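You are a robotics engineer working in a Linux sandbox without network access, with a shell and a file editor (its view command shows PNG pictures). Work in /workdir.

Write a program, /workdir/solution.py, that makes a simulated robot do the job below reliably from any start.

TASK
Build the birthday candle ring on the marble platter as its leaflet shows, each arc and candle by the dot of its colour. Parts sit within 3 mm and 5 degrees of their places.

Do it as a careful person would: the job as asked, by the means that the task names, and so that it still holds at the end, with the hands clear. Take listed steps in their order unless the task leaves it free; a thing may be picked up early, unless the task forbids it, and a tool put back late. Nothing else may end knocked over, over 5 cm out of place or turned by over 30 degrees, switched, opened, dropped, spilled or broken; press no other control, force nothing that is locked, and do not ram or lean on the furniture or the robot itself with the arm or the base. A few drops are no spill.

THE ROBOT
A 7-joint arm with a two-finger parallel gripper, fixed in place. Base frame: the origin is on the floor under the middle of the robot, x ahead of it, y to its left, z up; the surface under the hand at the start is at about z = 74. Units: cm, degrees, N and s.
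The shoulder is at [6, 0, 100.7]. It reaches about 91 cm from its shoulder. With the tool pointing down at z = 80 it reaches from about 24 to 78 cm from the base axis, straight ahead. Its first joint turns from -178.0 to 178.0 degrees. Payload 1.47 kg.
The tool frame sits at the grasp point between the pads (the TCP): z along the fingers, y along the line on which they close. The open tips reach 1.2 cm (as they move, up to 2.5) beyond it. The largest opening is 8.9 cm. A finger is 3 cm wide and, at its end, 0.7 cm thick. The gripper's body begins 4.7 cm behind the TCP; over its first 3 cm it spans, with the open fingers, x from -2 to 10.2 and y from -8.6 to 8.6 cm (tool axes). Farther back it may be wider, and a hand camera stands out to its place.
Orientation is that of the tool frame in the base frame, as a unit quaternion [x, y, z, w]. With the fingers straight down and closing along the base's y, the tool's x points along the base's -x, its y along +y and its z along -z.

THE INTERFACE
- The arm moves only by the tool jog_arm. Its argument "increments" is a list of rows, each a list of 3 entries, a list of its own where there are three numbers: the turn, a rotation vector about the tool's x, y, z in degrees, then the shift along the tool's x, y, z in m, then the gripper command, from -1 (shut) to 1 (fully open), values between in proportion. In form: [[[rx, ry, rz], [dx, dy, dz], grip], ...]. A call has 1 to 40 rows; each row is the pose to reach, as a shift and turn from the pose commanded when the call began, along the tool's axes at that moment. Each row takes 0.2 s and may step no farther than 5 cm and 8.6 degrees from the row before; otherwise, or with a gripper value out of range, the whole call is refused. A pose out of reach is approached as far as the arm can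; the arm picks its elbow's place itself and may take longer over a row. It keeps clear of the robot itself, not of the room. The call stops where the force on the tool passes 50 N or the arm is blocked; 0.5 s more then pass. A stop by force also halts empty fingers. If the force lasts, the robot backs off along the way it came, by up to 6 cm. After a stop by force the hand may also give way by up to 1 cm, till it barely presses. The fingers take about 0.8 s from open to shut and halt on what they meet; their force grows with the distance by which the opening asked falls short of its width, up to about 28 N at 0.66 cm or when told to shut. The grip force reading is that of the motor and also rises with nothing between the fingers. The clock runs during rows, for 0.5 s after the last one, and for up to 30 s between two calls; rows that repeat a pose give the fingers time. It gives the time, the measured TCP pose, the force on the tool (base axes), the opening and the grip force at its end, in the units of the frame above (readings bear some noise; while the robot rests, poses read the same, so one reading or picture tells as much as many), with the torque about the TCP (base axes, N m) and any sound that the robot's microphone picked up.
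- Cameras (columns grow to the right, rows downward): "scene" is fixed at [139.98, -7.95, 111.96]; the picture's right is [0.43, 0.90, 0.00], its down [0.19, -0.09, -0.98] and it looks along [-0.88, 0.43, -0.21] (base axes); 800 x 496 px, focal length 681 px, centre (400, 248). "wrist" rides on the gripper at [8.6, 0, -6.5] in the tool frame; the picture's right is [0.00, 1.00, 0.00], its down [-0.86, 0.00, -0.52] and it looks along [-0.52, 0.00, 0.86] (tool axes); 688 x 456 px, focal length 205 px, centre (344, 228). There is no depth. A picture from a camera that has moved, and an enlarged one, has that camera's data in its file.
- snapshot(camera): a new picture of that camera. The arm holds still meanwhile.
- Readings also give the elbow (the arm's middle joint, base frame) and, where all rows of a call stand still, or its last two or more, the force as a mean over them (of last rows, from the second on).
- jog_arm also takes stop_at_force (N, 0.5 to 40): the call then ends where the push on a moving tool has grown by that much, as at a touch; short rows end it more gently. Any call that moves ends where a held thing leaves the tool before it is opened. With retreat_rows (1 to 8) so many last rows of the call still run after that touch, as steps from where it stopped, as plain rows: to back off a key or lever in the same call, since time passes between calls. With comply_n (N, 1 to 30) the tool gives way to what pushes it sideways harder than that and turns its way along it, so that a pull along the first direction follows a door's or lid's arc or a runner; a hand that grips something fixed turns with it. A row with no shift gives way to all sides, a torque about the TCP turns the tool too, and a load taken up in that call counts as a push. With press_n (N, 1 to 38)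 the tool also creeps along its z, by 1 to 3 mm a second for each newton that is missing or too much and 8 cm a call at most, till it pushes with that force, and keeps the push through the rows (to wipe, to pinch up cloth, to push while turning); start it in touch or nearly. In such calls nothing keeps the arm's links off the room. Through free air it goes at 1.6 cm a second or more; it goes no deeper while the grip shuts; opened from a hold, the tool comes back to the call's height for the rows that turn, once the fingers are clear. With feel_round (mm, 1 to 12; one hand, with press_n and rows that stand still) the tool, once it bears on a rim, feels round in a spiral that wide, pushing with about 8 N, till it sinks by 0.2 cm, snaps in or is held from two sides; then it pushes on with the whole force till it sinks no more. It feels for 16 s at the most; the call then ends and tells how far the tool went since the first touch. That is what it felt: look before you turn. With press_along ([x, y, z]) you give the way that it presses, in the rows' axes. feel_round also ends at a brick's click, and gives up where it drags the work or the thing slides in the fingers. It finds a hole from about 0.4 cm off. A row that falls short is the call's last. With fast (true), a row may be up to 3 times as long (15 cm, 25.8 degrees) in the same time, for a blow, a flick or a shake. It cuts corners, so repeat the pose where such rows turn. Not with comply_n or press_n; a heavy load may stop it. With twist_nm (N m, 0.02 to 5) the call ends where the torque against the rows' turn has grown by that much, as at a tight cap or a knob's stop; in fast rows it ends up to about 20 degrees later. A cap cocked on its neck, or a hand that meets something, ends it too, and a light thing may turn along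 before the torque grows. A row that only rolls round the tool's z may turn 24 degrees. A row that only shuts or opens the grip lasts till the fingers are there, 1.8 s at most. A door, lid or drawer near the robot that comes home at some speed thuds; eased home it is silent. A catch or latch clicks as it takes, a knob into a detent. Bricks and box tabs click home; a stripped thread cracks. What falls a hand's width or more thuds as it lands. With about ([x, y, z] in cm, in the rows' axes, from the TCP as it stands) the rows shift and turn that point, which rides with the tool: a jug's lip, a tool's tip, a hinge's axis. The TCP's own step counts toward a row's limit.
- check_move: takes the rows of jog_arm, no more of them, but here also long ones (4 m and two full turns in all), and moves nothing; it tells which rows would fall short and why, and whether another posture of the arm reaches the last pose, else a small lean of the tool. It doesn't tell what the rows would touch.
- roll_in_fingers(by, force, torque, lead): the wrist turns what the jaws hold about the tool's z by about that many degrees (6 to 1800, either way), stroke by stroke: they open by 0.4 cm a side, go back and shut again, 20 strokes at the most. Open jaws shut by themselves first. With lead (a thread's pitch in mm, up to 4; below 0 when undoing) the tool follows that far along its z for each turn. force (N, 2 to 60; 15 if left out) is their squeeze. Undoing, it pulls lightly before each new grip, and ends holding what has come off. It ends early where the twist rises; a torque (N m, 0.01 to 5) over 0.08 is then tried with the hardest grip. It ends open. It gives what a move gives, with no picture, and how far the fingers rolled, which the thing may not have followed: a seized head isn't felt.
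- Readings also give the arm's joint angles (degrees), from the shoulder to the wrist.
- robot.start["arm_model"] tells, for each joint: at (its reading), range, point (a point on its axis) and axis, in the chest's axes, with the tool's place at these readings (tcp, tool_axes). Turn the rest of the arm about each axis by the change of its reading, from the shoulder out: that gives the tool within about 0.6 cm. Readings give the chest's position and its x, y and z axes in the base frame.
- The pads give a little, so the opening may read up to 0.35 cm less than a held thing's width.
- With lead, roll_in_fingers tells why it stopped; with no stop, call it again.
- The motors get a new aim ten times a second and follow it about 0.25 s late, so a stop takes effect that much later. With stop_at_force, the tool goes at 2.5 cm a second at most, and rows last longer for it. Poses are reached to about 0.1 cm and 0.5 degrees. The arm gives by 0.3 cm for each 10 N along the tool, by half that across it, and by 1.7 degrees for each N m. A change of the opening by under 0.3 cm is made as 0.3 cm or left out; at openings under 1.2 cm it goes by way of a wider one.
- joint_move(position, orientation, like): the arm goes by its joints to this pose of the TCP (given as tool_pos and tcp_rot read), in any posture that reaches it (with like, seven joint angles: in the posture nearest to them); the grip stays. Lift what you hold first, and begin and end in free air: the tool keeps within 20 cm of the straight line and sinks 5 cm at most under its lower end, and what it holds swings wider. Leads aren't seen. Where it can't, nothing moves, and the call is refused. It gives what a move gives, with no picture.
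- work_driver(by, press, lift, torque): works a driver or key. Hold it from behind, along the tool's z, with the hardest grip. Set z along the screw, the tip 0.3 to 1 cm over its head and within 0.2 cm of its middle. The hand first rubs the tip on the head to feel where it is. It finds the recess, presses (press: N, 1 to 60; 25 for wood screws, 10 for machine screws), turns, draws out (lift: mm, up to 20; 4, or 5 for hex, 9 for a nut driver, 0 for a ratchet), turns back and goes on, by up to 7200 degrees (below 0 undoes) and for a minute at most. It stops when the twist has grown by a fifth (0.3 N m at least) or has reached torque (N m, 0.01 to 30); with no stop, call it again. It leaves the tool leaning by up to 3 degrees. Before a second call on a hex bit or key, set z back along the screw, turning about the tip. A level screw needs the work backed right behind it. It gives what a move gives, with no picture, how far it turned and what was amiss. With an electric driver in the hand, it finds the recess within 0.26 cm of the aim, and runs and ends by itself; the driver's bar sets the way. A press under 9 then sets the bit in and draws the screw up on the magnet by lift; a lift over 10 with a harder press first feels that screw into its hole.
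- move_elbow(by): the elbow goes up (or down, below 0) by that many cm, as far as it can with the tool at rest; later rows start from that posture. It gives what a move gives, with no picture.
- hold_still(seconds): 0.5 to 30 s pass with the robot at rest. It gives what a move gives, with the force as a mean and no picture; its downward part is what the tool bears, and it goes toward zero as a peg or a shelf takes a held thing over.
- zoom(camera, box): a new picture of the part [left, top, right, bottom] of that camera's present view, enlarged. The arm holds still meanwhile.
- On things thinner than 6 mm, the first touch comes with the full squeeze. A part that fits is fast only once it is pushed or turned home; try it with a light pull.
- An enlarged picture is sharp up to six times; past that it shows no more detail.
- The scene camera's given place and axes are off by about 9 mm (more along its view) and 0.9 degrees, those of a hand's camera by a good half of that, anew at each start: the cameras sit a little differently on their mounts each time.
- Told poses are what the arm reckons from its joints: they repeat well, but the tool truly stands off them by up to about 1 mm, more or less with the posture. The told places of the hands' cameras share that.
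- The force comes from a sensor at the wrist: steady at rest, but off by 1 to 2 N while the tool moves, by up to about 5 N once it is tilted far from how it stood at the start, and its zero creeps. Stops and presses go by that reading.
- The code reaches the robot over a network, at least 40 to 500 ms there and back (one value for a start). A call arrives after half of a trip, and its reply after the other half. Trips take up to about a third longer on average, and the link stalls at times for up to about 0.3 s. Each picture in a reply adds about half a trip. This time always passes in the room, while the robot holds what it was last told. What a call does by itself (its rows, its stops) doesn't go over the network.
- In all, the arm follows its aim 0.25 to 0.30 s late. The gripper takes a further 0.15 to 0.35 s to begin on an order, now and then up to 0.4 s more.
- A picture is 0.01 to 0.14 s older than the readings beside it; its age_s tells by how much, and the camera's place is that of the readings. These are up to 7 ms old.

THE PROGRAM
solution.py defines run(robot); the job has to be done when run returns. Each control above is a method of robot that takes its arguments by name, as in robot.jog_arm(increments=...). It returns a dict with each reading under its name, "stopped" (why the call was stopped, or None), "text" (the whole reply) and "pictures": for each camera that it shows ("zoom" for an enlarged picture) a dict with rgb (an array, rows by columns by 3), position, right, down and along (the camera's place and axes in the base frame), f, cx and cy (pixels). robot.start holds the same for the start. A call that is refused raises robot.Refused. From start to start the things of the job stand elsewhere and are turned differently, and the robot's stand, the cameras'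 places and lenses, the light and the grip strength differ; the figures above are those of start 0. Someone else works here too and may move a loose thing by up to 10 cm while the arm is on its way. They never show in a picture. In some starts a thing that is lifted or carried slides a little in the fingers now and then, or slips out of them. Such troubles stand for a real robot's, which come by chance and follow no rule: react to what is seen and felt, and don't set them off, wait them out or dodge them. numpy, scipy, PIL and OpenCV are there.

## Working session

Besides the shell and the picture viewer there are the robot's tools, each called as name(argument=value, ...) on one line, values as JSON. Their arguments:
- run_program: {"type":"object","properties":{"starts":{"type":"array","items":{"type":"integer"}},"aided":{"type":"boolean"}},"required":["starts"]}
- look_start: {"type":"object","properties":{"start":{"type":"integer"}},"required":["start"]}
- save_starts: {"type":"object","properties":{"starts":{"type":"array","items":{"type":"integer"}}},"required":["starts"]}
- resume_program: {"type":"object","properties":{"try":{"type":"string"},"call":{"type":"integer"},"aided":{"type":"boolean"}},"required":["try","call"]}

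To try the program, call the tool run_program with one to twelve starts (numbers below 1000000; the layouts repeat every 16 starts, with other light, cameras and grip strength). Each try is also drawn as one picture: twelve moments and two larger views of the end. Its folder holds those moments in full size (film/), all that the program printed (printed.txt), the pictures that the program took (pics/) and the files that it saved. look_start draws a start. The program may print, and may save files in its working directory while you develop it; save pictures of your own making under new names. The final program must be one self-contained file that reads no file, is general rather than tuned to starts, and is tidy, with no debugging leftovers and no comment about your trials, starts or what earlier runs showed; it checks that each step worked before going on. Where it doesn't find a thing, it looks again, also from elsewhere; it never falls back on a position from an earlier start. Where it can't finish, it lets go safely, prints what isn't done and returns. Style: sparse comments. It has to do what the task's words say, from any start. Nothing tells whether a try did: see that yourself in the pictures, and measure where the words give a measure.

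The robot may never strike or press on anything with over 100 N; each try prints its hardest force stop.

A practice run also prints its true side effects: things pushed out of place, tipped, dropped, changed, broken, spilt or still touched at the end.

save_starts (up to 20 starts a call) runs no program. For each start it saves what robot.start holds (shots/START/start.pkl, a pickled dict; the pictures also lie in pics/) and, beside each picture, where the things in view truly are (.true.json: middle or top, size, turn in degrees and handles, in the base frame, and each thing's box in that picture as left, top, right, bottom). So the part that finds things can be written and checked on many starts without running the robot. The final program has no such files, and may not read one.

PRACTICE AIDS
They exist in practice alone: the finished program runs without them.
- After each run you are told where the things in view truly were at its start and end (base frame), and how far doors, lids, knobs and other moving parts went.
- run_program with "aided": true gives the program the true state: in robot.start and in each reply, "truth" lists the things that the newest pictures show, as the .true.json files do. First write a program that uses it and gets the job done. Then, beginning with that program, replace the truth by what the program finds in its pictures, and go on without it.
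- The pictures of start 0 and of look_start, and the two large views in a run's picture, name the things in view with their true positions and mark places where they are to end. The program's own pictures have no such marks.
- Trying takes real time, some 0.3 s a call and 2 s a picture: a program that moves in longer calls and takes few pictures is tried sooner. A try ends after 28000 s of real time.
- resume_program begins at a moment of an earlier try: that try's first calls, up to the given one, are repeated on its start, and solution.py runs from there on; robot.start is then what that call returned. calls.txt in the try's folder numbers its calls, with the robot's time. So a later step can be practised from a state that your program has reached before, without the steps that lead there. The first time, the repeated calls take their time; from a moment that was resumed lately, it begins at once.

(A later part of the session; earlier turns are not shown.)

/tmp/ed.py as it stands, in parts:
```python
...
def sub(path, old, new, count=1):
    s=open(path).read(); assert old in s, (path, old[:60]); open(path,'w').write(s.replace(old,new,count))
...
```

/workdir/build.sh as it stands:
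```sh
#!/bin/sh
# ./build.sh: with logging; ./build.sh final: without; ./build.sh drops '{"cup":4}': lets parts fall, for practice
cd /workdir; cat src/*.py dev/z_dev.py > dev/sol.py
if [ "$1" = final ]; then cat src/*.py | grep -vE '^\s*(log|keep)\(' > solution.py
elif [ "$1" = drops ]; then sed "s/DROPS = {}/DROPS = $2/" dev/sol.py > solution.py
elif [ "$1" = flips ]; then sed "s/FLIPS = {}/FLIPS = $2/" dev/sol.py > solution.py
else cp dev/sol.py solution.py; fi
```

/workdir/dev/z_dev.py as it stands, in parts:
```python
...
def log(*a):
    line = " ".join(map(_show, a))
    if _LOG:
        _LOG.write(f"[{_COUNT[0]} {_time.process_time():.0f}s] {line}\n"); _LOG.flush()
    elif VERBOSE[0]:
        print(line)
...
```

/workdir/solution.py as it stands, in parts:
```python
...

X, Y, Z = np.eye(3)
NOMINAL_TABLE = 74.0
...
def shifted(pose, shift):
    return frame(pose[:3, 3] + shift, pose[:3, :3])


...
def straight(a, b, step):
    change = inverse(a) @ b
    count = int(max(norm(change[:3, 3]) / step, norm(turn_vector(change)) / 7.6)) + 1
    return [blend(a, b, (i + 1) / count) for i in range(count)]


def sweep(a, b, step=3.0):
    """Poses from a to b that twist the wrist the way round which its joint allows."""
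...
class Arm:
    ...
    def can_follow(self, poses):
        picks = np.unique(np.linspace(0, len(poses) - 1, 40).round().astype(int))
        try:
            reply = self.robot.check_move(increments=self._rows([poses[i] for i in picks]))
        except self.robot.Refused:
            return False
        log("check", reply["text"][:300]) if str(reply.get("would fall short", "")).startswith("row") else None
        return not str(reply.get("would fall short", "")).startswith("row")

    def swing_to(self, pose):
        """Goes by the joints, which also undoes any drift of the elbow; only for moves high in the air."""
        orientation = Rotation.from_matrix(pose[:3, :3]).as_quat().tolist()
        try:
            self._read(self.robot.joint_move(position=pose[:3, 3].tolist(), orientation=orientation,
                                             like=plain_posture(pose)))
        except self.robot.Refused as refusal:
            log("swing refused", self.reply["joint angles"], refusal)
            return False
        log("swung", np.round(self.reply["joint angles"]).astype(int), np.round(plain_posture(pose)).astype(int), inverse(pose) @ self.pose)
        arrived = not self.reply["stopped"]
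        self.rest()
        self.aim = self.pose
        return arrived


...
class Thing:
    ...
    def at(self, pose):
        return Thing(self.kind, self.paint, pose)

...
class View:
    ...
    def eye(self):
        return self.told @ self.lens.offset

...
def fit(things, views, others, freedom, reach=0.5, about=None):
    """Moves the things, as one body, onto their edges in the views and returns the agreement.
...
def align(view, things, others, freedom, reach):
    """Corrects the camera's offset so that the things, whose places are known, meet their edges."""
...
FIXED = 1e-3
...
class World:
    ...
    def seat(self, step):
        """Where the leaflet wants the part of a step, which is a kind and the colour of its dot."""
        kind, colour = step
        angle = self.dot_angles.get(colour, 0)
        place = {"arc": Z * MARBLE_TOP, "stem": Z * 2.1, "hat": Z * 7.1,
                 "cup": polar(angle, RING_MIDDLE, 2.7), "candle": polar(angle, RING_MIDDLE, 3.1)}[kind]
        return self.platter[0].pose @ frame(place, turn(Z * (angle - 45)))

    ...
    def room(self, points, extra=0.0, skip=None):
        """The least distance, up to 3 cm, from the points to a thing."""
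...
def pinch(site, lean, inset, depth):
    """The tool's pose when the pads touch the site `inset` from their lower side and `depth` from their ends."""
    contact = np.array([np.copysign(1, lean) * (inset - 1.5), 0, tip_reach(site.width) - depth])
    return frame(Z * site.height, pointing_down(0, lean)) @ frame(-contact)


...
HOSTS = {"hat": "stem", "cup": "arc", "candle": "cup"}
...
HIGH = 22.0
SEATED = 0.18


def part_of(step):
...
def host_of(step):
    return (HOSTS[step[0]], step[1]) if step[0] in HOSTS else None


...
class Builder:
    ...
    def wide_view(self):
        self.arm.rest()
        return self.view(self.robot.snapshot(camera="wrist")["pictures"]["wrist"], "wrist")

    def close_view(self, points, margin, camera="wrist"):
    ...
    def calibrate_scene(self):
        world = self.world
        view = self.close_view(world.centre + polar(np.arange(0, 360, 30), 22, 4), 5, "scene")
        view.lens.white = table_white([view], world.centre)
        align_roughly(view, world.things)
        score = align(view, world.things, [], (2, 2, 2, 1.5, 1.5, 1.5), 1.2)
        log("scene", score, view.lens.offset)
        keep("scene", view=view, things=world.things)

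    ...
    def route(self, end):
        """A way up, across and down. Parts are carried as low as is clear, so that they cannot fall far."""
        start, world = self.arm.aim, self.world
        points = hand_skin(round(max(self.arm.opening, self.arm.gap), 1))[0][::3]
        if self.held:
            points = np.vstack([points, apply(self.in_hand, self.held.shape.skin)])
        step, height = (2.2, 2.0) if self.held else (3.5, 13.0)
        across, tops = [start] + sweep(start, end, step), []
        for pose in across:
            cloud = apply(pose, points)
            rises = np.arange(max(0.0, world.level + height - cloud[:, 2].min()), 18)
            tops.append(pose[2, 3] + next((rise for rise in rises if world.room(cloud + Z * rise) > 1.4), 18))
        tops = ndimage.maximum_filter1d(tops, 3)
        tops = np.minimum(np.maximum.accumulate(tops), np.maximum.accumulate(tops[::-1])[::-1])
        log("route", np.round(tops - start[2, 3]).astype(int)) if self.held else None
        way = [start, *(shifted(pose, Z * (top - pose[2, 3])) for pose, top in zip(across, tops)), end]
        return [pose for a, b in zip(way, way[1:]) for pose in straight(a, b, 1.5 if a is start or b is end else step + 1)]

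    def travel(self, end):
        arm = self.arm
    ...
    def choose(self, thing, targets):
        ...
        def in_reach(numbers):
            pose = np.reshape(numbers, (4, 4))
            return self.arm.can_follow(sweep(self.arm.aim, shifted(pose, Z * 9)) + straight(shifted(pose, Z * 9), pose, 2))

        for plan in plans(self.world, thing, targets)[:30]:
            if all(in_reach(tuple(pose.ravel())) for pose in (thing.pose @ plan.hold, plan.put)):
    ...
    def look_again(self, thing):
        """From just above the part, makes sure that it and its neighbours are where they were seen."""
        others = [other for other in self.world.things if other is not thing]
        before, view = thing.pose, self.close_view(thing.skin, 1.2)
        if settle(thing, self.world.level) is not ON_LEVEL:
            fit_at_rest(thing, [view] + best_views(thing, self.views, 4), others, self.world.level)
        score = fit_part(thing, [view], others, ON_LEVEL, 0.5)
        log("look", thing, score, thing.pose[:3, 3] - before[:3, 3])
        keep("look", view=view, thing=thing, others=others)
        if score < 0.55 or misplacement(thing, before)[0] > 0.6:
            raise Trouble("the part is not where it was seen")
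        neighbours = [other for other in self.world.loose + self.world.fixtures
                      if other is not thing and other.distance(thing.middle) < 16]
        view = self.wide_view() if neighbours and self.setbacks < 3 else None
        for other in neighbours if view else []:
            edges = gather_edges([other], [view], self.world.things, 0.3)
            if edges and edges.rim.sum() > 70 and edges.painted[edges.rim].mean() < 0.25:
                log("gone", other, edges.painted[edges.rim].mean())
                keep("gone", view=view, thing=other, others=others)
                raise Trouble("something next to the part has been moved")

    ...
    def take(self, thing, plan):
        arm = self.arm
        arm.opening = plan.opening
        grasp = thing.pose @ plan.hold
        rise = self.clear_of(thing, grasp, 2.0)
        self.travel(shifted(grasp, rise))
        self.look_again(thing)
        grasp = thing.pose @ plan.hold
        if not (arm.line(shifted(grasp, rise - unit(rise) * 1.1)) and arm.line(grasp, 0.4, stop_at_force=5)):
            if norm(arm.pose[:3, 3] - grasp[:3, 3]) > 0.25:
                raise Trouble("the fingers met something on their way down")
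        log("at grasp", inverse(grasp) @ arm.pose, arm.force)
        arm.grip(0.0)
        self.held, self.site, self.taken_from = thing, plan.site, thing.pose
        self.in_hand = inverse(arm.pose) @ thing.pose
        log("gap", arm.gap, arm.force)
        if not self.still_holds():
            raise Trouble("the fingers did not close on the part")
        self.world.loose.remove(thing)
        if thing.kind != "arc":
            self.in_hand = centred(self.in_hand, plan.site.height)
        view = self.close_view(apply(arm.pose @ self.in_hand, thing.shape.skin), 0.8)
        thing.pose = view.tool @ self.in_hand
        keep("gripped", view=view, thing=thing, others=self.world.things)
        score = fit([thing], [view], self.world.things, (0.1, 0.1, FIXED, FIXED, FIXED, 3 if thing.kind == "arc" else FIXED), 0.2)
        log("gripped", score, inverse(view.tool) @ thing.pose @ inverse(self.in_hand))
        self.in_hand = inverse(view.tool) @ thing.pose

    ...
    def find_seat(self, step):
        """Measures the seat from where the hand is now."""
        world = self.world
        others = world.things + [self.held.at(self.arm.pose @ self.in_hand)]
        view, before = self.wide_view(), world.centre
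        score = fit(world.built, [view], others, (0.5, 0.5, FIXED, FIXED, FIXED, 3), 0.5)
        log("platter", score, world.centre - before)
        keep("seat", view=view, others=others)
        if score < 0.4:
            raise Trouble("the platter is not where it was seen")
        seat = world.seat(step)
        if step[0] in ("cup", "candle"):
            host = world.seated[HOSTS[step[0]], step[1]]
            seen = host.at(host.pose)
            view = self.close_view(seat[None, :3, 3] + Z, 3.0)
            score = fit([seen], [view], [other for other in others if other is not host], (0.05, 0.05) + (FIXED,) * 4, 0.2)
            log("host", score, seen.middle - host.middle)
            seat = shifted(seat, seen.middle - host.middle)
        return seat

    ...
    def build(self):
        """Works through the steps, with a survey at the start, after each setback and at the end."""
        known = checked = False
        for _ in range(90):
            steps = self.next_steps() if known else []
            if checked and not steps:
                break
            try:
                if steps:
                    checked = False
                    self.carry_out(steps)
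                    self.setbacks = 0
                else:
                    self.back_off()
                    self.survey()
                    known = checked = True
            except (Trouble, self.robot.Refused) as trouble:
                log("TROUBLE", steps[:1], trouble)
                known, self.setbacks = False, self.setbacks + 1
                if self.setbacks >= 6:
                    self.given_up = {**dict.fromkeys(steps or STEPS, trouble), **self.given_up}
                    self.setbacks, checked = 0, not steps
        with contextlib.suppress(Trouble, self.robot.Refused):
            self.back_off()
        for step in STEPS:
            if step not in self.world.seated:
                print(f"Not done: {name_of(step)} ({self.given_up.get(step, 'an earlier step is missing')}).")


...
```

```bash
cd /workdir && cat src/e_search.py src/f_plan.py; cat dev/chk.py
```

```text
# ---------------------------------------------------------------- searching the table

CELL = 0.5
TILT_STEPS = {"cup": 30, "stem": 20, "hat": 36, "candle": 10}
FIXED = 1e-3
ON_LEVEL = (1, 1, FIXED, FIXED, FIXED, 10)
IN_HOLE = (1, 1, FIXED, 10, 10, FIXED)
UPRIGHT = (1, 1, 1, FIXED, FIXED, 15)
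ANY_WAY = (1, 1, 1, 15, 15, 15)
FOOT_HEIGHTS = {"cup": (0.0, 0.7, 2.0), "stem": (0.0, 0.9), "hat": (0.0, 2.0), "candle": (0.0, 0.55, 2.0, 3.1)}


def orientations(kind):
    """The turns to try for a kind: the upright ones, and all others."""
    if kind not in TILT_STEPS:
        level = [turn(Z * yaw) for yaw in range(0, 360, 6)]
        leaning = [turn(polar(side, 20)) @ yaw for side in range(0, 360, 60) for yaw in level[::2]]
        on_edge = [yaw @ turn(Y * 90) @ turn(Z * spin) for spin in (-60, -45, -30, 135) for yaw in level[::2]]
        return level, leaning + on_edge if kind == "arc" else []
    step = TILT_STEPS[kind]
    return [np.eye(3)], [turn(Z * yaw) @ turn(Y * tilt) for tilt in range(step, 181, step) for yaw in
                         np.linspace(0, 360, int(360 / step * np.sin(np.radians(tilt))) + 1, endpoint=False)]


@functools.lru_cache(maxsize=None)
def probes(kind):
    """Points within a shape's outline, the deepest one first, and points a little outside it."""
    shape = SHAPES[kind]
    points = np.random.default_rng(0).uniform(shape.points.min(0) - 1.4, shape.points.max(0) + 1.4, (6000, 3))
    distance = shape.distance(points)
    deepest, inside = points[np.argmin(distance + 0.05 * norm(points - shape.middle))], points[distance < -0.15]
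    if kind == "cup":
        deepest, inside = shape.middle, 0.2 * shape.middle + 0.8 * points[distance < 0]
    return np.vstack([deepest, inside[:50]]), points[abs(distance - 1.1) < 0.25][:70]


def settle(thing, level):
    """Sets a thing that nearly stands on a known surface squarely on it; returns the freedom that it has there."""
    height = min(FOOT_HEIGHTS.get(thing.kind, (0.0,)), key=lambda h: abs(level + h - thing.pose[2, 3]))
    rise = level + height - thing.pose[2, 3]
    if thing.kind == "candle" and thing.tilt < 25 and abs(rise) < 0.5:
        thing.pose = shifted(thing.pose, thing.pose[:3, 2] * rise)
        return IN_HOLE
    if thing.tilt > (9 if thing.kind in ("cup", "hat") else 4) or abs(rise) > 0.3:
        return ANY_WAY
    rotation = turn(swing(thing.pose[:3, 2], Z)) @ thing.pose[:3, :3]
    thing.pose = frame((*(thing.middle - rotation @ thing.shape.middle)[:2], level + height), rotation)
    return ON_LEVEL


def rest_on(thing, level):
    """Makes a thing that nearly touches the table touch it."""
    gap = thing.skin[:, 2].min() - level
    if gap < 0.15:
        thing.pose = shifted(thing.pose, -Z * gap)


def fit_at_rest(thing, views, others, level):
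    freedom = settle(thing, level)
    fit([thing], views, others, freedom, 0.3, frame(thing.pose[:3, 3]) if freedom is IN_HOLE else None)
    rest_on(thing, level)


def turned_over(thing):
    return thing.at(thing.pose @ frame(2 * Z * thing.shape.middle, turn(polar(45, 180))))


def best_views(thing, views, count):
    def merit(view):
        return view.sees(thing.skin[::9], []).mean() * view.focal / norm(view.eye[:3, 3] - thing.middle)
    return sorted(views, key=merit, reverse=True)[:count]


def moved_platter(platter, views):
    """The rough pose of a platter that has been pushed from its place."""
    hub, dots = platter[1], [thing for thing in platter if thing.kind == "dot"]
    shifts = lattice(spread(12, 0.4), spread(12, 0.4), [0])
    place = shifted(hub.pose, shifts[rim_scores(hub, shifts, views, [], 0.4).argmax()])

    def dots_shown(pose):
        moved = [dot.at(pose @ inverse(hub.pose) @ dot.pose) for dot in dots]
        return sum(rim_scores(dot, np.zeros((1, 3)), views, [], 0.3)[0] for dot in moved)
    return max((place @ frame(rotation=turn(Z * yaw)) for yaw in range(0, 360, 4)), key=dots_shown)


class Search:
    """Finds things in the cells over the table on whose paint several views agree."""

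    def __init__(self, views, centre, reach, known):
        self.views, self.level, self.known, self.doubts = views, centre[2], [], []
        axes = spread(reach, CELL), spread(reach, CELL), np.arange(0, 14, CELL)
        self.corner = centre + [axis[0] for axis in axes]
        places = (centre + lattice(*axes)).astype(np.float32)
        votes, seen = np.zeros((len(PAINTS), len(places)), np.float32), np.zeros(len(places), np.float32)
        for view in views:
            pixels = view.project(places)
            shown = np.flatnonzero(view.within(pixels) & view.open_pixels[view.cells(pixels)])
            votes[:, shown] += view.paint_at(slice(None), pixels[shown])
            seen[shown] += 1
        self.votes = (votes / np.maximum(seen, 2.5)).reshape(len(PAINTS), *map(len, axes))
        self.votes[..., 0] = 0
        self.floor = np.zeros(self.votes.shape[1:3])
        for paint in self.votes[:len(COLOURS)]:
            bulky = ndimage.binary_opening(paint[..., 1] > 0.6, np.ones((17, 17)))
            paint[ndimage.binary_dilation(bulky, iterations=2)] = 0
        for thing in known:
            self.accept(thing)

    def erase(self, thing):
        """Clears a thing's paint round it, and all paint in the marble, or on and behind the leaflet."""
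        for name, paint in zip(PAINTS, self.votes):
            if thing.paint in (name, None):
                cells = np.argwhere(paint > 0.3)
                local = apply(inverse(thing.pose), self.corner + CELL * cells)
                if thing.kind == "leaflet":
                    local[:, 2] = np.maximum(local[:, 2] - 0.5, 0)
                paint[tuple(cells[thing.shape.distance(local) < (0.1 if thing.kind == "marble" else 0.7)].T)] = 0

    def accept(self, thing):
        self.known.append(thing)
        self.erase(thing)
        if thing.kind in ("rack", "marble", "hub", "arc", "stem"):
            columns = self.corner + CELL * lattice(*map(np.arange, self.floor.shape), [0])
            under = thing.distance(columns + Z * (thing.middle[2] - self.level)).reshape(self.floor.shape) < 1
            self.floor[under] = np.maximum(self.floor[under], thing.skin[:, 2].max() - self.level)

    def placings(self, kind, paint, rotations, near=None):
        """For each turn, the pose that covers the paint best, as (score, pose), the best first."""
        votes = self.votes[PAINTS.index(paint)]
        cells = np.argwhere(votes > 0.5)
        if near is not None:
            cells = cells[norm(self.corner + CELL * cells - near) < SHAPES[kind].radius + 1]
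        inside, outside = probes(kind)
        result = []
        for rotation in rotations:
            foot = CELL * cells[:, 2] + ((SHAPES[kind].skin - inside[0]) @ rotation[2]).min()
            resting = cells[(foot > -0.7) & (foot < self.floor[cells[:, 0], cells[:, 1]] + 0.7)]
            if not len(resting):
                continue
            offsets = np.round((np.vstack([inside, outside]) - inside[0]) @ rotation.T / CELL).astype(int)
            found = votes.take(np.ravel_multi_index((resting[:, None] + offsets).T, votes.shape, mode="clip"))
            scores = found[:len(inside)].mean(0) - found[len(inside):].mean(0)
            place = self.corner + CELL * resting[scores.argmax()]
            result.append((scores.max(), frame(place - rotation @ inside[0], rotation)))
        return sorted(result, key=first, reverse=True)

    def judge(self, thing, views):
        """Fits the thing, at first upright if it is so, and returns how likely that is, with the fitted thing."""
        best = 0.0, thing
        for freedom, favour in ((UPRIGHT, 0.03), (ANY_WAY, 0.0))[int(thing.tilt > 1):]:
            thing = thing.at(thing.pose)
            score = fit_part(thing, views, self.known, freedom, 0.8)
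            witnesses = sum(agreement(gather_edges([thing], [view], self.known, 0.1)) > 0.4 for view in views)
            score = score * min(1, witnesses / 3) + favour + 0.05 * (thing.tilt < 20)
            best = max(best, (score * self.rests(thing), thing), key=first)
            if best[0] > 0.86:
                break
        return best

    def refine(self, kind, paint, placings):
        """The best fit that starts from one of the placings, as (agreement, thing)."""
        things = [Thing(kind, paint, pose) for _, pose in placings]
        views = best_views(things[0], self.views, 6)
        shifts = lattice(*[spread(0.6, 0.3)] * 3)
        ranked = []
        for thing in things:
            scores = rim_scores(thing, shifts, views, self.known, 0.3)
            ranked.append((scores.max(), thing.at(shifted(thing.pose, shifts[scores.argmax()]))))
        ranked.sort(key=first, reverse=True)
        best = max((self.judge(thing, views) for _, thing in ranked[:3]), key=first)
        if best[0] > 0.3 and (best[1].tilt > 25 or best[0] < 0.86 and kind != "rack"):
            best = max(best, self.judge(turned_over(best[1]), views), key=first)
        return best

    def rests(self, thing):
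        """Whether the thing touches the table or another thing, without being sunk into one."""
        skin = thing.skin
        gaps = [skin[:, 2].min() - self.level]
        for other in self.known:
            if other.kind == thing.kind and norm(other.middle - thing.middle) < 1.2:
                return False
            in_hole = other.kind == "leaflet" or other.kind == "rack" and thing.tilt < 25 and gaps[0] > 0.1
            gaps.append(max(other.distance(skin).min(), 0 if in_hole else -1))
        return abs(min(gaps)) < 0.4 or thing.kind == "candle" and thing.tilt < 25 and abs(gaps[0]) < 1

    def candidate(self, kind, paint):
        """The best fit at the likeliest place that is left, as (agreement, thing), or None."""
        upright, tilted = orientations(kind)
        placings = self.placings(kind, paint, upright)[:2]
        fits = [self.refine(kind, paint, placings)] if placings else []
        if not fits or fits[0][0] < 0.78 or fits[0][1].tilt > 15:
            near = apply(placings[0][1], probes(kind)[0][0]) if placings and kind == "cup" else None
            others = self.placings(kind, paint, tilted, near)[:48 if kind == "cup" else 20]
            fits += [self.refine(kind, paint, others)] if others else []
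            placings = sorted(placings + others, key=first, reverse=True)
        if not fits:
            return None
        self.erase(Thing(kind, paint, placings[0][1]))
        return max(fits, key=first)

    def recount(self, paint):
        """Counts the votes for a paint anew, allowing for what the known things hide or account for."""
        index = PAINTS.index(paint)
        cells = np.argwhere(self.votes[index] > 0.2)
        places, votes, seen = self.corner + CELL * cells, 0.0, 0.0
        for view in self.views:
            shown, beyond = view.sees(places, self.known), places + 10 * unit(places - view.eye[:3, 3])
            unexplained = view.sees(beyond, [thing for thing in self.known if thing.paint == paint])
            votes = votes + shown * view.paint_at(index, view.project(places)) * np.where(unexplained, 1.0, 0.4)
            seen = seen + shown
        self.votes[index][tuple(cells.T)] = votes / np.maximum(seen, 2.5)

    def find(self, kind, paint):
        """A thing of that kind and paint. If none is sure, the likeliest fits are noted as doubts."""
        untouched, found = self.votes[PAINTS.index(paint)].copy(), []
        for attempt in range(10):
            if attempt == 3:
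                self.votes[PAINTS.index(paint)] = untouched
                self.recount(paint)
            found += filter(None, [self.candidate(kind, paint)])
            if found and found[-1][0] > 0.75:
                break
        self.votes[PAINTS.index(paint)] = untouched
        score, thing = max(found, key=first, default=(0.0, None))
        if score < 0.58:
            self.doubts += list(dict.fromkeys([thing, found[0][1]])) if found else []
            return None
        fit_at_rest(thing, best_views(thing, self.views, 6), self.known, self.level)
        log("found", thing, score, attempt)
        self.accept(thing)
        return thing


def textured_points(views):
    """Places where features that two views share lie."""
    sift, matcher = cv2.SIFT_create(contrastThreshold=0.02), cv2.BFMatcher(crossCheck=True)
    features = []
    for view in views:
        keys, marks = sift.detectAndCompute(cv2.cvtColor(view.rgb, cv2.COLOR_RGB2GRAY), np.uint8(view.open_pixels))
        if len(keys) > 10:
            features.append((view.eye[:3, 3], view.rays([key.pt for key in keys]), marks))
    points = [np.zeros((0, 3))]
    for (eye_a, rays_a, marks_a), (eye_b, rays_b, marks_b) in itertools.combinations(features, 2):
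        matches = [match for match in matcher.match(marks_a, marks_b) if match.distance < 260]
        a, b = rays_a[[m.queryIdx for m in matches]], rays_b[[m.trainIdx for m in matches]]
        normal = np.cross(a, b)
        along = (np.cross(eye_b - eye_a, b) * normal).sum(1) / np.maximum(norm(normal) ** 2, 1e-9)
        meet = (abs(unit(normal) @ (eye_b - eye_a)) < 0.25) & (norm(normal) > 0.2) & (along > 10)
        points.append((eye_a + a * along[:, None])[meet])
    return np.concatenate(points)


def densest(points, axis, width):
    """The most points that lie in a slice of that width across the axis."""
    points = points[np.argsort(points[:, axis])]
    counts = np.searchsorted(points[:, axis], points[:, axis] + width) - np.arange(len(points))
    return points[counts.argmax():][:counts.max()] if len(points) else points


def find_leaflet(views, centre):
    """The leaning leaflet, from the plane in which most of the printed features lie, or None."""
    points = np.unique(np.round((textured_points(views) - centre) / 0.2), axis=0) * 0.2
    points = points[(abs(points[:, 2] - 15) < 12) & (abs(norm(points[:, :2]) - 38) < 26)]
    most, best = 30, None
    for yaw in azimuth(centre) + spread(75, 1):
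        rotation = turn(Z * yaw) @ turn(Y * (LEAFLET_LEAN - 90))
        local = densest(densest(points @ rotation, 2, 0.7), 1, LEAFLET_WIDTH - 2)
        if len(local) > most:
            most, best = len(local), (rotation, local)
    if best is None:
        return None
    rotation, local = best
    face = rotation @ (0, np.percentile(local[:, 1], (1, 99)).mean(), np.median(local[:, 2]))
    face += rotation[:, 0] * (LEAFLET_HEIGHT / 2 - face[2] / rotation[2, 0])
    log("leaflet", most, centre + face, bearing(rotation[:, 0]) - 90, np.ptp(np.percentile(local[:, 1], (1, 99))))
    return Thing("leaflet", None, frame(centre + face - 1.8 * rotation[:, 2], rotation))


# ---------------------------------------------------------------- planning

# Places to grip: width between the pads, height on the part, least height of the fingertips, extra cost.
Site = collections.namedtuple("Site", "width height lowest cost")
SITES = {"arc": [Site(4.39, 1.7, 1.3, 0), Site(4.45, 0.0, -np.inf, 3), Site(2.05, 1.0, -np.inf, 0)],
         "stem": [Site(2.8, 1.88, 1.25, 0), Site(2.75, 2.8, 1.25, 2), Site(0.8, 5.65, 5.08, 3)],
         "hat": [Site(4.98, 0.8, 0.16, 0), Site(4.98, 0.8, -np.inf, 2)],
         "cup": [Site(1.6, 2.45, 1.84, 0), Site(3.2, 1.63, -np.inf, 4)],
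         "candle": [Site(1.2, 6.5, 4.9, 0), Site(1.2, 5.2, 3.0, 1), Site(1.2, 8.3, 6.0, 1)]}
MOST_TILT = 68
# Tilt and spin with which a part is laid down, so that it settles as near to upright as can be.
RESTS = {"arc": [(0, 0), (55, -45), (55, 135), (50, 45), (50, -135), (62, 45), (62, -135), (180, 45)],
         "stem": [(95, 0)], "hat": [(0, 0), (48, 0), (56, 0)], "cup": [(66, 0), (125, 0)], "candle": [(90, 0)]}
JOINT_DEPTHS = {"arc": 2.0, "stem": 1.1, "hat": 0.9, "cup": 1.3, "candle": 2.3}
WRIST_SKIN = 7.5 * unit(lattice(*[np.linspace(-1, 1, 4)] * 3))
ROLLING_ROOM = polar(np.arange(0, 360, 20)[:, None], np.array([0, 3, 6])).reshape(-1, 3)
# hold is the tool's pose in the part's frame, put its pose with the part at the target.
Plan = collections.namedtuple("Plan", "cost site hold opening target put")


class World:
    """What is known of the things on the table."""

    def __init__(self):
        self.platter, self.fixtures, self.loose = [], [], []
        self.dot_angles, self.seated = {}, {}
        self.table = np.zeros((0, 2))

    def set_platter(self, pose, angles):
        self.dot_angles = dict(zip(COLOURS, angles))
        self.platter = [Thing("marble", None, pose), Thing("hub", "wood", pose)]
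        for colour, angle in self.dot_angles.items():
            self.platter += [Thing("dot", colour, pose @ frame(polar(angle, DOT_CIRCLE, HUB_TOP))),
                             Thing("pin", "yellow", pose @ frame(polar(angle + PIN_FROM_DOT, RING_MIDDLE, MARBLE_TOP)))]
        for step, thing in self.seated.items():
            thing.pose = self.seat(step)

    @property
    def hub(self):
        return self.platter[1]

    @property
    def centre(self):
        return self.hub.pose[:3, 3]

    @property
    def level(self):
        return self.centre[2] if self.platter else NOMINAL_TABLE

    @property
    def built(self):
        return self.platter + list(self.seated.values())

    @property
    def things(self):
        return self.built + self.fixtures + self.loose

    def seat(self, step):
        """Where the leaflet wants the part of a step, which is a kind and the colour of its dot."""
        kind, colour = step
        angle = self.dot_angles.get(colour, 0)
        place = {"arc": Z * MARBLE_TOP, "stem": Z * 2.1, "hat": Z * 7.1,
                 "cup": polar(angle, RING_MIDDLE, 2.7), "candle": polar(angle, RING_MIDDLE, 3.1)}[kind]
        return self.platter[0].pose @ frame(place, turn(Z * (angle - 45)))

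    def widen_table(self):
        """The table is only trusted between things that have been seen standing on it."""
        points = np.vstack([self.table] + [thing.skin[:, :2] for thing in self.things if thing.tilt < 5])
        self.table = cv2.convexHull(points.astype(np.float32))[:, 0]

    def resting_places(self, thing, tilt, spin, lift):
        """Poses on free parts of the table from which an awkwardly lying part is easier to take."""
        inland = {tuple(spot): cv2.pointPolygonTest(self.table, spot[:2].tolist(), True)
                  for spot in self.centre + lattice(spread(36, 2), spread(36, 2), [1])}
        spots = [spot for spot in inland if inland[spot] > 2.5 and self.room(np.array([spot]), skip=thing) > 2.9]
        rolls = thing.kind != "arc"
        footprint = ROLLING_ROOM if rolls else (thing.shape.skin[::6] - thing.shape.middle) @ turn(Z * -spin)
        places = []
        for aside in (-110, 110) if rolls or tilt > 90 else range(0, 360, 30):
            ranked = []
            for spot in map(np.array, spots):
                heading = turn(Z * (azimuth(spot) + aside))
                if rolls and heading[:, 0] @ (spot - self.centre) < 0 or self.room(spot + footprint @ heading.T, skip=thing) < 1:
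                    continue
                rotation = heading @ turn(Y * tilt) @ turn(Z * spin)
                lying = thing.at(frame(spot - rotation @ thing.shape.middle, rotation))
                ease = 2 * min(inland[tuple(spot)], 8) + 4 * self.room(spot + 1.5 * footprint @ heading.T, skip=thing)
                ranked.append((abs(norm((spot - SHOULDER)[:2]) - 45) - ease,
                               shifted(lying.pose, Z * (self.level + lift - lying.skin[:, 2].min()))))
            places += [pose for _, pose in sorted(ranked, key=first)[:9 if rolls else 5:4]]
        return dict(enumerate(places))

    def room(self, points, extra=0.0, skip=None):
        """The least distance, up to 3 cm, from the points to a thing."""
        least, extra = 3.0, np.broadcast_to(extra, len(points))
        low, high = points.min(0), points.max(0)
        things = [thing for thing in self.things if thing is not skip]
        for thing in things + [Thing("wick", None, thing.pose) for thing in things if thing.kind == "candle"]:
            middle, radius = thing.middle, thing.shape.radius + 3.7
            if norm(middle - np.clip(middle, low, high)) < radius:
                least = min(least, (thing.distance(points) - extra).min())
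        return least

    def hand_room(self, pose, gap, skip=None):
        """The room that the hand and wrist have to the things, and to the table."""
        points, extra = hand_skin(round(gap, 1))
        points = np.vstack([apply(pose, points), wrist(pose) + WRIST_SKIN])
        extra = np.concatenate([extra, np.zeros(len(WRIST_SKIN))])
        return self.room(points, extra, skip), (points[:, 2] - extra).min() - self.level


def effort(pose, centre):
    """How awkward a pose of the tool is; infinite where the arm cannot take it."""
    tilt, twist = tilt_and_twist(pose)
    stretch = norm(wrist(pose) - SHOULDER)
    if norm(tilt) > MOST_TILT or abs(twist) > 150 or not 11.5 < stretch < 63.6:
        return np.inf
    overhang = max(0.0, norm((apply(pose, MOUNT[:3, 3]) - centre)[:2]) - 30)
    return (norm(tilt) / 30) ** 2 + (twist / 130) ** 4 + (twist / 200) ** 2 + max(0, stretch - 60) / 3 + overhang / 4


def pinch(site, lean, inset, depth):
    """The tool's pose when the pads touch the site `inset` from their lower side and `depth` from their ends."""
    contact = np.array([np.copysign(1, lean) * (inset - 1.5), 0, tip_reach(site.width) - depth])
    return frame(Z * site.height, pointing_down(0, lean)) @ frame(-contact)


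def arc_holds():
    """An arc is held from the top; one that lies upside down from below, and one on edge by its faces."""
    top, below, faces = SITES["arc"]
    for angle, side in itertools.product(range(22, 76, 6), (90, -90)):
        across, off_middle = frame(polar(angle, 7.6), turn(Z * (angle + side))), ((angle - 46) / 25) ** 2
        for lean in spread(14, 7):
            rise = top.lowest - top.height + 1.5 * np.sin(np.radians(abs(lean)))
            yield off_middle + abs(lean) / 2, top, shifted(across, Z * rise) @ pinch(top, lean, 1.5, 0)
        for lean in (-130, -122, -114, 114, 122, 130, 180):
            yield below.cost, below, across @ pinch(below, lean, 1.5 if lean == 180 else 2.1, 1.3)
        for radius, way in ((RING_INNER + 0.8, -90), (RING_OUTER - 0.8, 90)):
            sideways = frame(polar(angle, radius, faces.height), turn(Z * angle) @ turn(Y * way) @ turn(Z * side))
            yield off_middle, faces, sideways @ frame(-Z * faces.height) @ pinch(faces, 0, 1.5, 1)


@functools.lru_cache(maxsize=None)
def holds(kind):
    """Ways to hold a kind, as (cost, site, pose of the tool in the part's frame)."""
    if kind == "arc":
        return list(arc_holds())
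    result = []
    for site, lean, inset in itertools.product(SITES[kind], spread(132, 6), (2.6, 2.1, 1.5, 1.2, 0.9, 0.6, 0.43)):
        sine, cosine = np.sin(np.radians(abs(lean))), np.cos(np.radians(lean))
        deepest = min(1.5, (site.height - site.lowest - inset * sine + min(0, 3 * cosine)) / max(cosine, 0.01))
        for depth in {depth for depth in (deepest, 0.8, 0.35) if 0.34 < depth <= deepest}:
            result.append((site.cost + 0.4 / min(inset, 3 - inset) + 0.6 / depth, site, pinch(site, lean, inset, depth)))
    return result


def centred(in_hand, height):
    """A round part's pose in the tool frame once the pads have closed on it at that height."""
    rotation = turn(swing(in_hand[:3, 2], in_hand[:3, 2] * (1, 0, 1))) @ in_hand[:3, :3]
    return frame(apply(in_hand, Z * height) * (1, 0, 1) - height * rotation[:, 2], rotation)


def spins(kind, pose):
    """Turns about its own axis that leave a part as it is; they include those that set its y level."""
    if kind == "arc":
        return [np.eye(4)]
    return [frame(rotation=turn(Z * (bearing(pose[2, :2]) + angle))) for angle in range(0, 360, 15)]


def tightness(world, pose, thing, width, plays):
    """The cost of coming straight down to the pose with the best play between the pads, and that opening."""
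    best = np.inf, width
    for play in plays:
        room, over_table = world.hand_room(pose, width + play, thing)
        if over_table < 0.06:
            break
        if room > 0:
            room = min([room] + [world.hand_room(shifted(pose, upward(pose) * rise), width + play, thing)[0]
                                 for rise in (2, 5)])
        room = min(room, play / 2)
        if room > -0.1:
            best = min(best, (12 * max(0.0, 0.7 - room) ** 2 + 40 * max(0.0, 0.15 - room), width + play))
        if room > 0.45:
            break
    return best


def best_poses(world, poses, thing, width, plays):
    """The three cheapest of the poses, as (cost, index, opening)."""
    ranked = []
    for cost, index in sorted((effort(pose, world.centre), index) for index, pose in enumerate(poses)):
        if cost == np.inf or len(ranked) >= 3 and cost > ranked[0][0]:
            break
        extra, opening = tightness(world, poses[index], thing, width, plays)
        if extra < np.inf:
            ranked = sorted(ranked + [(cost + extra, index, opening)])
    return ranked[:3]


def ways_to_put(world, thing, width, hold, targets):
    """The cheapest ways to bring a held part to each of the targets, as (cost, target's key, tool pose)."""
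    ways = []
    for key, target in targets.items():
        poses = [target @ spin @ hold for spin in spins(thing.kind, target)]
        length = norm(target[:3, 3] - thing.middle) / 8
        ways += [(cost + length, key, poses[index]) for cost, index, _ in best_poses(world, poses, thing, width, [0.9])]
    return ways


def plans(world, thing, targets):
    """Ways to take the thing to one of the targets, the cheapest first."""
    turns = spins(thing.kind, thing.pose)
    ends = [np.array([pose @ spin for spin in spins(thing.kind, pose)]) for pose in (thing.pose, *targets.values())]

    def rough_cost(way):
        tilts = [np.degrees(np.arccos(np.clip(-(poses @ way[2])[:, 2, 2].min(), -1, 1))) for poses in ends[:2]]
        return way[0] + np.square(tilts).sum() / 30 ** 2 if max(tilts) < MOST_TILT else np.inf

    result, usable = [], 0
    for cost, site, hold in sorted((way for way in holds(thing.kind) if rough_cost(way) < np.inf), key=rough_cost):
        takes = best_poses(world, ends[0] @ hold, thing, site.width, (1.5, 0.9, 0.6, 0.4))
        puts = ways_to_put(world, thing, site.width, hold, targets) if takes else []
        result += [Plan(cost + take_cost + put_cost, site, turns[index] @ hold, opening, key, put)
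                   for (take_cost, index, opening), (put_cost, key, put) in itertools.product(takes, puts)]
        usable += bool(puts)
        if usable >= (18 if thing.kind == "arc" else 4) and min(plan.cost for plan in result) < 7 + usable / 2:
            break
    return sorted(result, key=lambda plan: plan.cost)


import sys,re,glob
for d in sorted(glob.glob(f'/workdir/runs/{sys.argv[1]}_*')):
    L=open(d+'/log.txt').read().split('\n'); print('==',d.split('/')[-1],L[-2][:12],open(d+'/printed.txt').read()[-300:].strip())
    for l in L:
        if re.search(sys.argv[2] if len(sys.argv)>2 else 'TROUBLE|SLID|gone|left the tool|felt',l): print('  ',re.sub(r' \d+s\]',']',l)[:int(sys.argv[3]) if len(sys.argv)>3 else 130])
```

```bash
cd /workdir && ./build.sh final && awk 'length>120 {print FILENAME":"FNR": "length}' solution.py && python3 -m pyflakes solution.py 2>&1 | head; python3 - <<'E'
import ast,sys
src=open('/workdir/solution.py').read()
t=ast.parse(src)
for f in ast.walk(t):
    if isinstance(f,(ast.FunctionDef,)):
        st={n.id for n in ast.walk(f) if isinstance(n,ast.Name) and isinstance(n.ctx,ast.Store)}|{a.arg for a in f.args.args}|{h.name for h in ast.walk(f) if isinstance(h,ast.ExceptHandler) and h.name}
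        ld={n.id for n in ast.walk(f) if isinstance(n,ast.Name) and isinstance(n.ctx,ast.Load)}
        u=st-ld-{'_','self'}
        if u: print(f.name,u)
import re
for n in t.body:
    names=[]
    if isinstance(n,(ast.FunctionDef,ast.ClassDef)): names=[n.name]+([m.name for m in n.body if isinstance(m,ast.FunctionDef)] if isinstance(n,ast.ClassDef) else [])
    elif isinstance(n,ast.Assign): names=[x.id for x in ast.walk(n) if isinstance(x,ast.Name) and isinstance(x.ctx,ast.Store)]
    for a in names:
        if len(re.findall(r'\b'+a+r'\b',src))<2: print('unused',a)
E
cat dev/ed.py; ./build.sh
```

```text
solution.py:1077: 129
solution.py:1147: 121
solution.py:1432: 123
solution.py:1491: 123
solution.py:1544: 130
solution.py:1586: 123
python3.13: No module named pyflakes
swing_to {'refusal'}
calibrate_scene {'score'}
take {'score'}
find_seat {'before'}
unused X
unused run
import re
def sub(path, old, new, count=1):
    s=open(path).read(); assert old in s, (path, old[:60]); open(path,'w').write(s.replace(old,new,count))
def method(path, name, new):
    s=open(path).read()
    m=re.search(r'^( *)def '+name+r'\(.*?(?=^\1(?:def |# -|@|class )|^\S|\Z)', s, re.S|re.M); assert m, name
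    tail=m[0][len(m[0].rstrip('\n')):]
    open(path,'w').write(s[:m.start()]+(new.strip('\n')+tail if new else '')+s[m.end():])
G='/workdir/src/g_job.py'; F='/workdir/src/f_plan.py'; E='/workdir/src/e_search.py'; D='/workdir/src/d_vision.py'; B='/workdir/src/b_arm.py'; A='/workdir/src/a_base.py'; C='/workdir/src/c_shapes.py'
```

```bash
cd /workdir && cp -r src /tmp/src_020 && cd dev && grep -n '\bX\b' z_dev.py bench.py t2*.py | head -5; python3 - <<'E'
from ed import *
sub(A,"X, Y, Z = np.eye(3)","Y, Z = np.eye(3)[1:]")
sub(B,"""        except self.robot.Refused as refusal:
            log("swing refused", self.reply["joint angles"], refusal)
""","""        except self.robot.Refused:
            log("swing refused", self.reply["joint angles"])
""")
sub(G,"""        score = align(view, world.things, [], (2, 2, 2, 1.5, 1.5, 1.5), 1.2)
        log("scene", score, view.lens.offset)
""","""        align(view, world.things, [], (2, 2, 2, 1.5, 1.5, 1.5), 1.2)
        log("scene", view.lens.offset)
""")
sub(G,"""        score = fit([thing], [view], self.world.things, (0.1, 0.1, FIXED, FIXED, FIXED, 3 if thing.kind == "arc" else FIXED), 0.2)
        log("gripped", score, inverse""","""        spin = 3 if thing.kind == "arc" else FIXED
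        fit([thing], [view], self.world.things, (0.1, 0.1, FIXED, FIXED, FIXED, spin), 0.2)
        log("gripped", inverse""")
sub(G,"""        view, before = self.wide_view(), world.centre
        score = fit(world.built, [view], others, (0.5, 0.5, FIXED, FIXED, FIXED, 3), 0.5)
        log("platter", score, world.centre - before)
""","""        view = self.wide_view()
        log("platter was", before := world.centre)
        score = fit(world.built, [view], others, (0.5, 0.5, FIXED, FIXED, FIXED, 3), 0.5)
        log("platter", score, world.centre - before)
""")
sub(G,"""            host = world.seated[HOSTS[step[0]], step[1]]
            seen = host.at(host.pose)
            view = self.close_view(seat[None, :3, 3] + Z, 3.0)
            score = fit([seen], [view], [other for other in others if other is not host], (0.05, 0.05) + (FIXED,) * 4, 0.2)
            log("host", score, seen.middle - host.middle)
""","""            host = world.seated[host_of(step)]
            seen = host.at(host.pose)
            view = self.close_view(seat[None, :3, 3] + Z, 3.0)
            fit([seen], [view], [other for other in others if other is not host], (0.05, 0.05) + (FIXED,) * 4, 0.2)
            log("host", seen.middle - host.middle)
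""")
sub(G,"""        return [pose for a, b in zip(way, way[1:]) for pose in straight(a, b, 1.5 if a is start or b is end else step + 1)]
""","""        return [pose for a, b in zip(way, way[1:])
                for pose in straight(a, b, 1.5 if a is start or b is end else step + 1)]
""")
sub(G,"""            pose = np.reshape(numbers, (4, 4))
            return self.arm.can_follow(sweep(self.arm.aim, shifted(pose, Z * 9)) + straight(shifted(pose, Z * 9), pose, 2))
""","""            pose = np.reshape(numbers, (4, 4))
            above = shifted(pose, Z * 9)
            return self.arm.can_follow(sweep(self.arm.aim, above) + straight(above, pose, 2))
""")
sub(F,"""                if rolls and heading[:, 0] @ (spot - self.centre) < 0 or self.room(spot + footprint @ heading.T, skip=thing) < 1:
                    continue
""","""                faces_platter = heading[:, 0] @ (spot - self.centre) < 0
                if rolls and faces_platter or self.room(spot + footprint @ heading.T, skip=thing) < 1:
                    continue
""")
sub(F,"""            result.append((site.cost + 0.4 / min(inset, 3 - inset) + 0.6 / depth, site, pinch(site, lean, inset, depth)))
""","""            cost = site.cost + 0.4 / min(inset, 3 - inset) + 0.6 / depth
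            result.append((cost, site, pinch(site, lean, inset, depth)))
""")
sub(G,"if self.setbacks >= 6:","if self.setbacks >= MOST_SETBACKS:")
sub(G,"SEATED = 0.18\n","SEATED = 0.18\nMOST_SETBACKS = 8\n")
E
cd .. && ./build.sh && python3 -c "import solution" && grep -n "DROPS =\|FLIPS =" solution.py
```

```text
1798:    DROPS = {}
1813:    FLIPS = {}
```

run_program(starts=[28,45,47,37])

```text
start 28: the program ran to its end; ended at 716 s after 610 calls; force stops 0; side effects: none; picture: runs/021_start28/film.png
truly, at the start (base frame, cm): round marble platter middle [28.2, 45.5, 75.7], turned 0.0 degrees; red wooden arc middle [6.0, 47.9, 75.0], turned 42.0 degrees; brass candle cup middle [46.6, 70.1, 75.4], turned -134.0 degrees; red candle middle [50.3, 38.3, 80.0], turned 0.0 degrees; yellow wooden arc middle [6.2, 32.3, 75.0], turned 45.0 degrees; brass candle cup middle [55.5, 38.6, 75.4], turned -142.0 degrees; yellow candle middle [50.3, 47.5, 80.0], turned 0.0 degrees; green wooden arc middle [3.0, 55.9, 75.0], turned 39.0 degrees; brass candle cup middle [35.9, 61.9, 75.4], turned 160.0 degrees; green candle middle [50.3, 33.7, 80.0], turned 0.0 degrees; blue wooden arc middle [2.8, 39.1, 75.0], turned 30.0 degrees; brass candle cup middle [54.4, 50.5, 75.4], turned -113.0 degrees; blue candle middle [50.3, 42.9, 80.0], turned 0.0 degrees; toadstool stem middle [36.2, 29.0, 76.9], turned -57.0 degrees; toadstool hat middle [28.1, 30.1, 75.2], turned 102.0 degrees
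truly, at the end (base frame, cm): round marble platter middle [27.9, 49.9, 75.7], turned 0.0 degrees; red wooden arc middle [32.2, 54.9, 77.0], turned 0.0 degrees; brass candle cup middle [33.5, 55.4, 78.0], turned -93.0 degrees; red candle middle [33.5, 55.4, 82.5], turned 15.0 degrees; yellow wooden arc middle [23.0, 54.2, 77.0], turned 90.0 degrees; brass candle cup middle [22.5, 44.5, 78.0], turned 122.0 degrees; yellow candle middle [22.5, 55.4, 82.5], turned 17.0 degrees; green wooden arc middle [23.7, 45.0, 77.0], turned -180.0 degrees; brass candle cup middle [22.5, 55.4, 78.0], turned 180.0 degrees; green candle middle [22.6, 44.5, 82.5], turned 20.0 degrees; blue wooden arc middle [32.9, 45.7, 77.0], turned -90.0 degrees; brass candle cup middle [33.5, 44.5, 78.0], turned 130.0 degrees; blue candle middle [33.5, 44.5, 82.5], turned 18.0 degrees; toadstool stem middle [27.9, 50.0, 79.0], turned -29.0 degrees; toadstool hat middle [28.0, 50.0, 82.3], turned 117.0 degrees; candle rack middle [47.5, 43.0, 75.0], turned 0.0 degrees

start 45: the program ran to its end; ended at 969 s after 744 calls; force stops 0; side effects: none; picture: runs/021_start45/film.png
truly, at the start (base frame, cm): round marble platter middle [44.2, -23.7, 75.7], turned -86.0 degrees; red wooden arc middle [43.3, -2.6, 75.0], turned -51.0 degrees; brass candle cup middle [26.6, -50.6, 75.4], turned 84.0 degrees; red candle middle [39.3, -46.5, 80.0], turned -87.0 degrees; yellow wooden arc middle [27.3, -1.2, 75.0], turned -45.0 degrees; brass candle cup middle [21.7, -34.4, 75.4], turned -169.0 degrees; yellow candle middle [48.5, -46.1, 80.0], turned -87.0 degrees; green wooden arc middle [54.7, 2.5, 75.0], turned -20.0 degrees; brass candle cup middle [28.6, -32.1, 75.4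], turned -111.0 degrees; green candle middle [34.7, -46.8, 80.0], turned -87.0 degrees; blue wooden arc middle [34.2, -2.9, 75.0], turned -55.0 degrees; brass candle cup middle [28.8, -24.6, 75.4], turned 167.0 degrees; blue candle middle [43.9, -46.3, 80.0], turned -87.0 degrees; toadstool stem middle [59.6, -41.1, 75.6], turned -70.0 degrees; toadstool hat middle [24.7, -17.0, 75.2], turned 128.0 degrees; candle ring leaflet middle [71.5, -27.3, 87.3], turned -91.0 degrees
truly, at the end (base frame, cm): round marble platter middle [44.2, -23.7, 75.7], turned -86.0 degrees; red wooden arc middle [49.3, -27.7, 77.0], turned -86.0 degrees; brass candle cup middle [39.2, -29.5, 78.0], turned 102.0 degrees; red candle middle [50.0, -28.9, 82.5], turned -77.0 degrees; yellow wooden arc middle [48.1, -18.5, 77.0], turned 3.0 degrees; brass candle cup middle [50.0, -28.9, 78.0], turned -134.0 degrees; yellow candle middle [49.3, -18.0, 82.5], turned -61.0 degrees; green wooden arc middle [38.9, -19.7, 77.0], turned 94.0 degrees; brass candle cup middle [38.4, -18.6, 78.0], turned -76.0 degrees; green candle middle [38.4, -18.6, 82.5], turned -73.0 degrees; blue wooden arc middle [40.3, -28.9, 77.0], turned -176.0 degrees; brass candle cup middle [49.3, -18.0, 78.0], turned -149.0 degrees; blue candle middle [39.2, -29.5, 82.5], turned -91.0 degrees; toadstool stem middle [44.2, -23.8, 79.0], turned 94.0 degrees; toadstool hat middle [44.2, -23.8, 82.3], turned 140.0 degrees; candle rack middle [43.9, -43.5, 75.0], turned -87.0 degrees

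start 47: the program ran to its end; ended at 767 s after 539 calls; force stops 0; side effects: none; picture: runs/021_start47/film.png
truly, at the start (base frame, cm): round marble platter middle [37.5, 47.5, 75.7], turned 0.0 degrees; red wooden arc middle [13.8, 48.5, 75.0], turned 60.0 degrees; brass candle cup middle [65.5, 28.6, 75.4], turned 26.0 degrees; red candle middle [60.3, 38.3, 80.0], turned 0.0 degrees; yellow wooden arc middle [14.8, 32.1, 75.0], turned 44.0 degrees; brass candle cup middle [49.7, 56.7, 75.3], turned 42.0 degrees; yellow candle middle [60.3, 47.5, 80.0], turned 0.0 degrees; green wooden arc middle [15.9, 56.7, 75.0], turned 54.0 degrees; brass candle cup middle [40.8, 28.9, 75.4], turned -109.0 degrees; green candle middle [60.3, 33.7, 80.0], turned 0.0 degrees; blue wooden arc middle [13.8, 37.8, 75.0], turned 45.0 degrees; brass candle cup middle [59.1, 63.0, 75.4], turned -32.0 degrees; blue candle middle [60.3, 42.9, 80.0], turned 0.0 degrees; toadstool stem middle [66.4, 43.8, 76.9], turned -1.0 degrees; toadstool hat middle [29.1, 32.4, 75.2], turned 4.0 degrees; candle rack middle [57.5, 43.0, 75.0], turned 0.0 degrees
truly, at the end (base frame, cm): round marble platter middle [37.5, 47.5, 75.7], turned 0.0 degrees; red wooden arc middle [41.8, 52.5, 77.0], turned 0.0 degrees; brass candle cup middle [32.1, 42.1, 78.0], turned -16.0 degrees; red candle middle [43.0, 53.0, 82.5], turned 10.0 degrees; yellow wooden arc middle [32.5, 51.8, 77.0], turned 90.0 degrees; brass candle cup middle [43.0, 53.1, 78.0], turned 16.0 degrees; yellow candle middle [32.0, 53.1, 82.5], turned 18.0 degrees; green wooden arc middle [33.3, 42.6, 77.0], turned -180.0 degrees; brass candle cup middle [32.0, 53.0, 78.0], turned -71.0 degrees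; green candle middle [32.1, 42.1, 82.5], turned 12.0 degrees; blue wooden arc middle [42.5, 43.3, 77.0], turned -90.0 degrees; brass candle cup middle [43.0, 42.1, 78.0], turned -35.0 degrees; blue candle middle [43.1, 42.1, 82.5], turned 5.0 degrees; toadstool stem middle [37.5, 47.5, 79.0], turned -117.0 degrees; toadstool hat middle [37.6, 47.6, 82.3], turned -5.0 degrees; candle rack middle [57.5, 43.0, 75.0], turned 0.0 degrees

start 37: the program ran to its end; ended at 777 s after 598 calls; force stops 0; side effects: none; picture: runs/021_start37/film.png
truly, at the start (base frame, cm): round marble platter middle [27.5, 54.1, 75.7], turned -9.0 degrees; red wooden arc middle [5.9, 52.9, 75.0], turned 45.0 degrees; brass candle cup middle [42.1, 31.7, 75.4], turned -156.0 degrees; red candle middle [50.3, 43.3, 80.0], turned 0.0 degrees; yellow wooden arc middle [5.9, 37.1, 75.0], turned 46.0 degrees; brass candle cup middle [52.8, 32.7, 75.3], turned -175.0 degrees; yellow candle middle [50.3, 52.5, 80.0], turned 0.0 degrees; green wooden arc middle [5.9, 62.6, 75.0], turned 40.0 degrees; brass candle cup middle [44.7, 47.9, 76.0], turned 0.0 degrees; green candle middle [50.3, 38.7, 80.0], turned 0.0 degrees; blue wooden arc middle [3.6, 44.5, 75.0], turned 37.0 degrees; brass candle cup middle [54.5, 47.3, 75.4], turned -109.0 degrees; blue candle middle [50.3, 47.9, 80.0], turned 0.0 degrees; toadstool stem middle [48.6, 67.3, 76.9], turned -121.0 degrees; toadstool hat middle [32.4, 36.5, 75.2], turned 51.0 degrees; candle rack middle [47.5, 48.0, 75.0], turned 0.0 degrees
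truly, at the end (base frame, cm): round marble platter middle [27.5, 54.1, 75.7], turned -9.0 degrees; red wooden arc middle [32.4, 58.3, 77.0], turned -9.0 degrees; brass candle cup middle [22.9, 60.4, 78.0], turned -107.0 degrees; red candle middle [33.7, 58.8, 82.5], turned 20.0 degrees; yellow wooden arc middle [23.3, 59.1, 77.0], turned 81.0 degrees; brass candle cup middle [32.0, 47.9, 78.0], turned 123.0 degrees; yellow candle middle [22.9, 60.4, 82.5], turned 12.0 degrees; green wooden arc middle [22.5, 49.9, 77.0], turned 171.0 degrees; brass candle cup middle [21.2, 49.6, 78.0], turned 60.0 degrees; green candle middle [21.2, 49.7, 82.5], turned 8.0 degrees; blue wooden arc middle [31.6, 49.2, 77.0], turned -99.0 degrees; brass candle cup middle [33.7, 58.7, 78.0], turned 127.0 degrees; blue candle middle [32.0, 48.0, 82.5], turned 5.0 degrees; toadstool stem middle [27.5, 54.1, 79.0], turned -102.0 degrees; toadstool hat middle [27.5, 54.1, 82.3], turned 69.0 degrees; candle rack middle [47.5, 48.0, 75.0], turned 0.0 degrees
```

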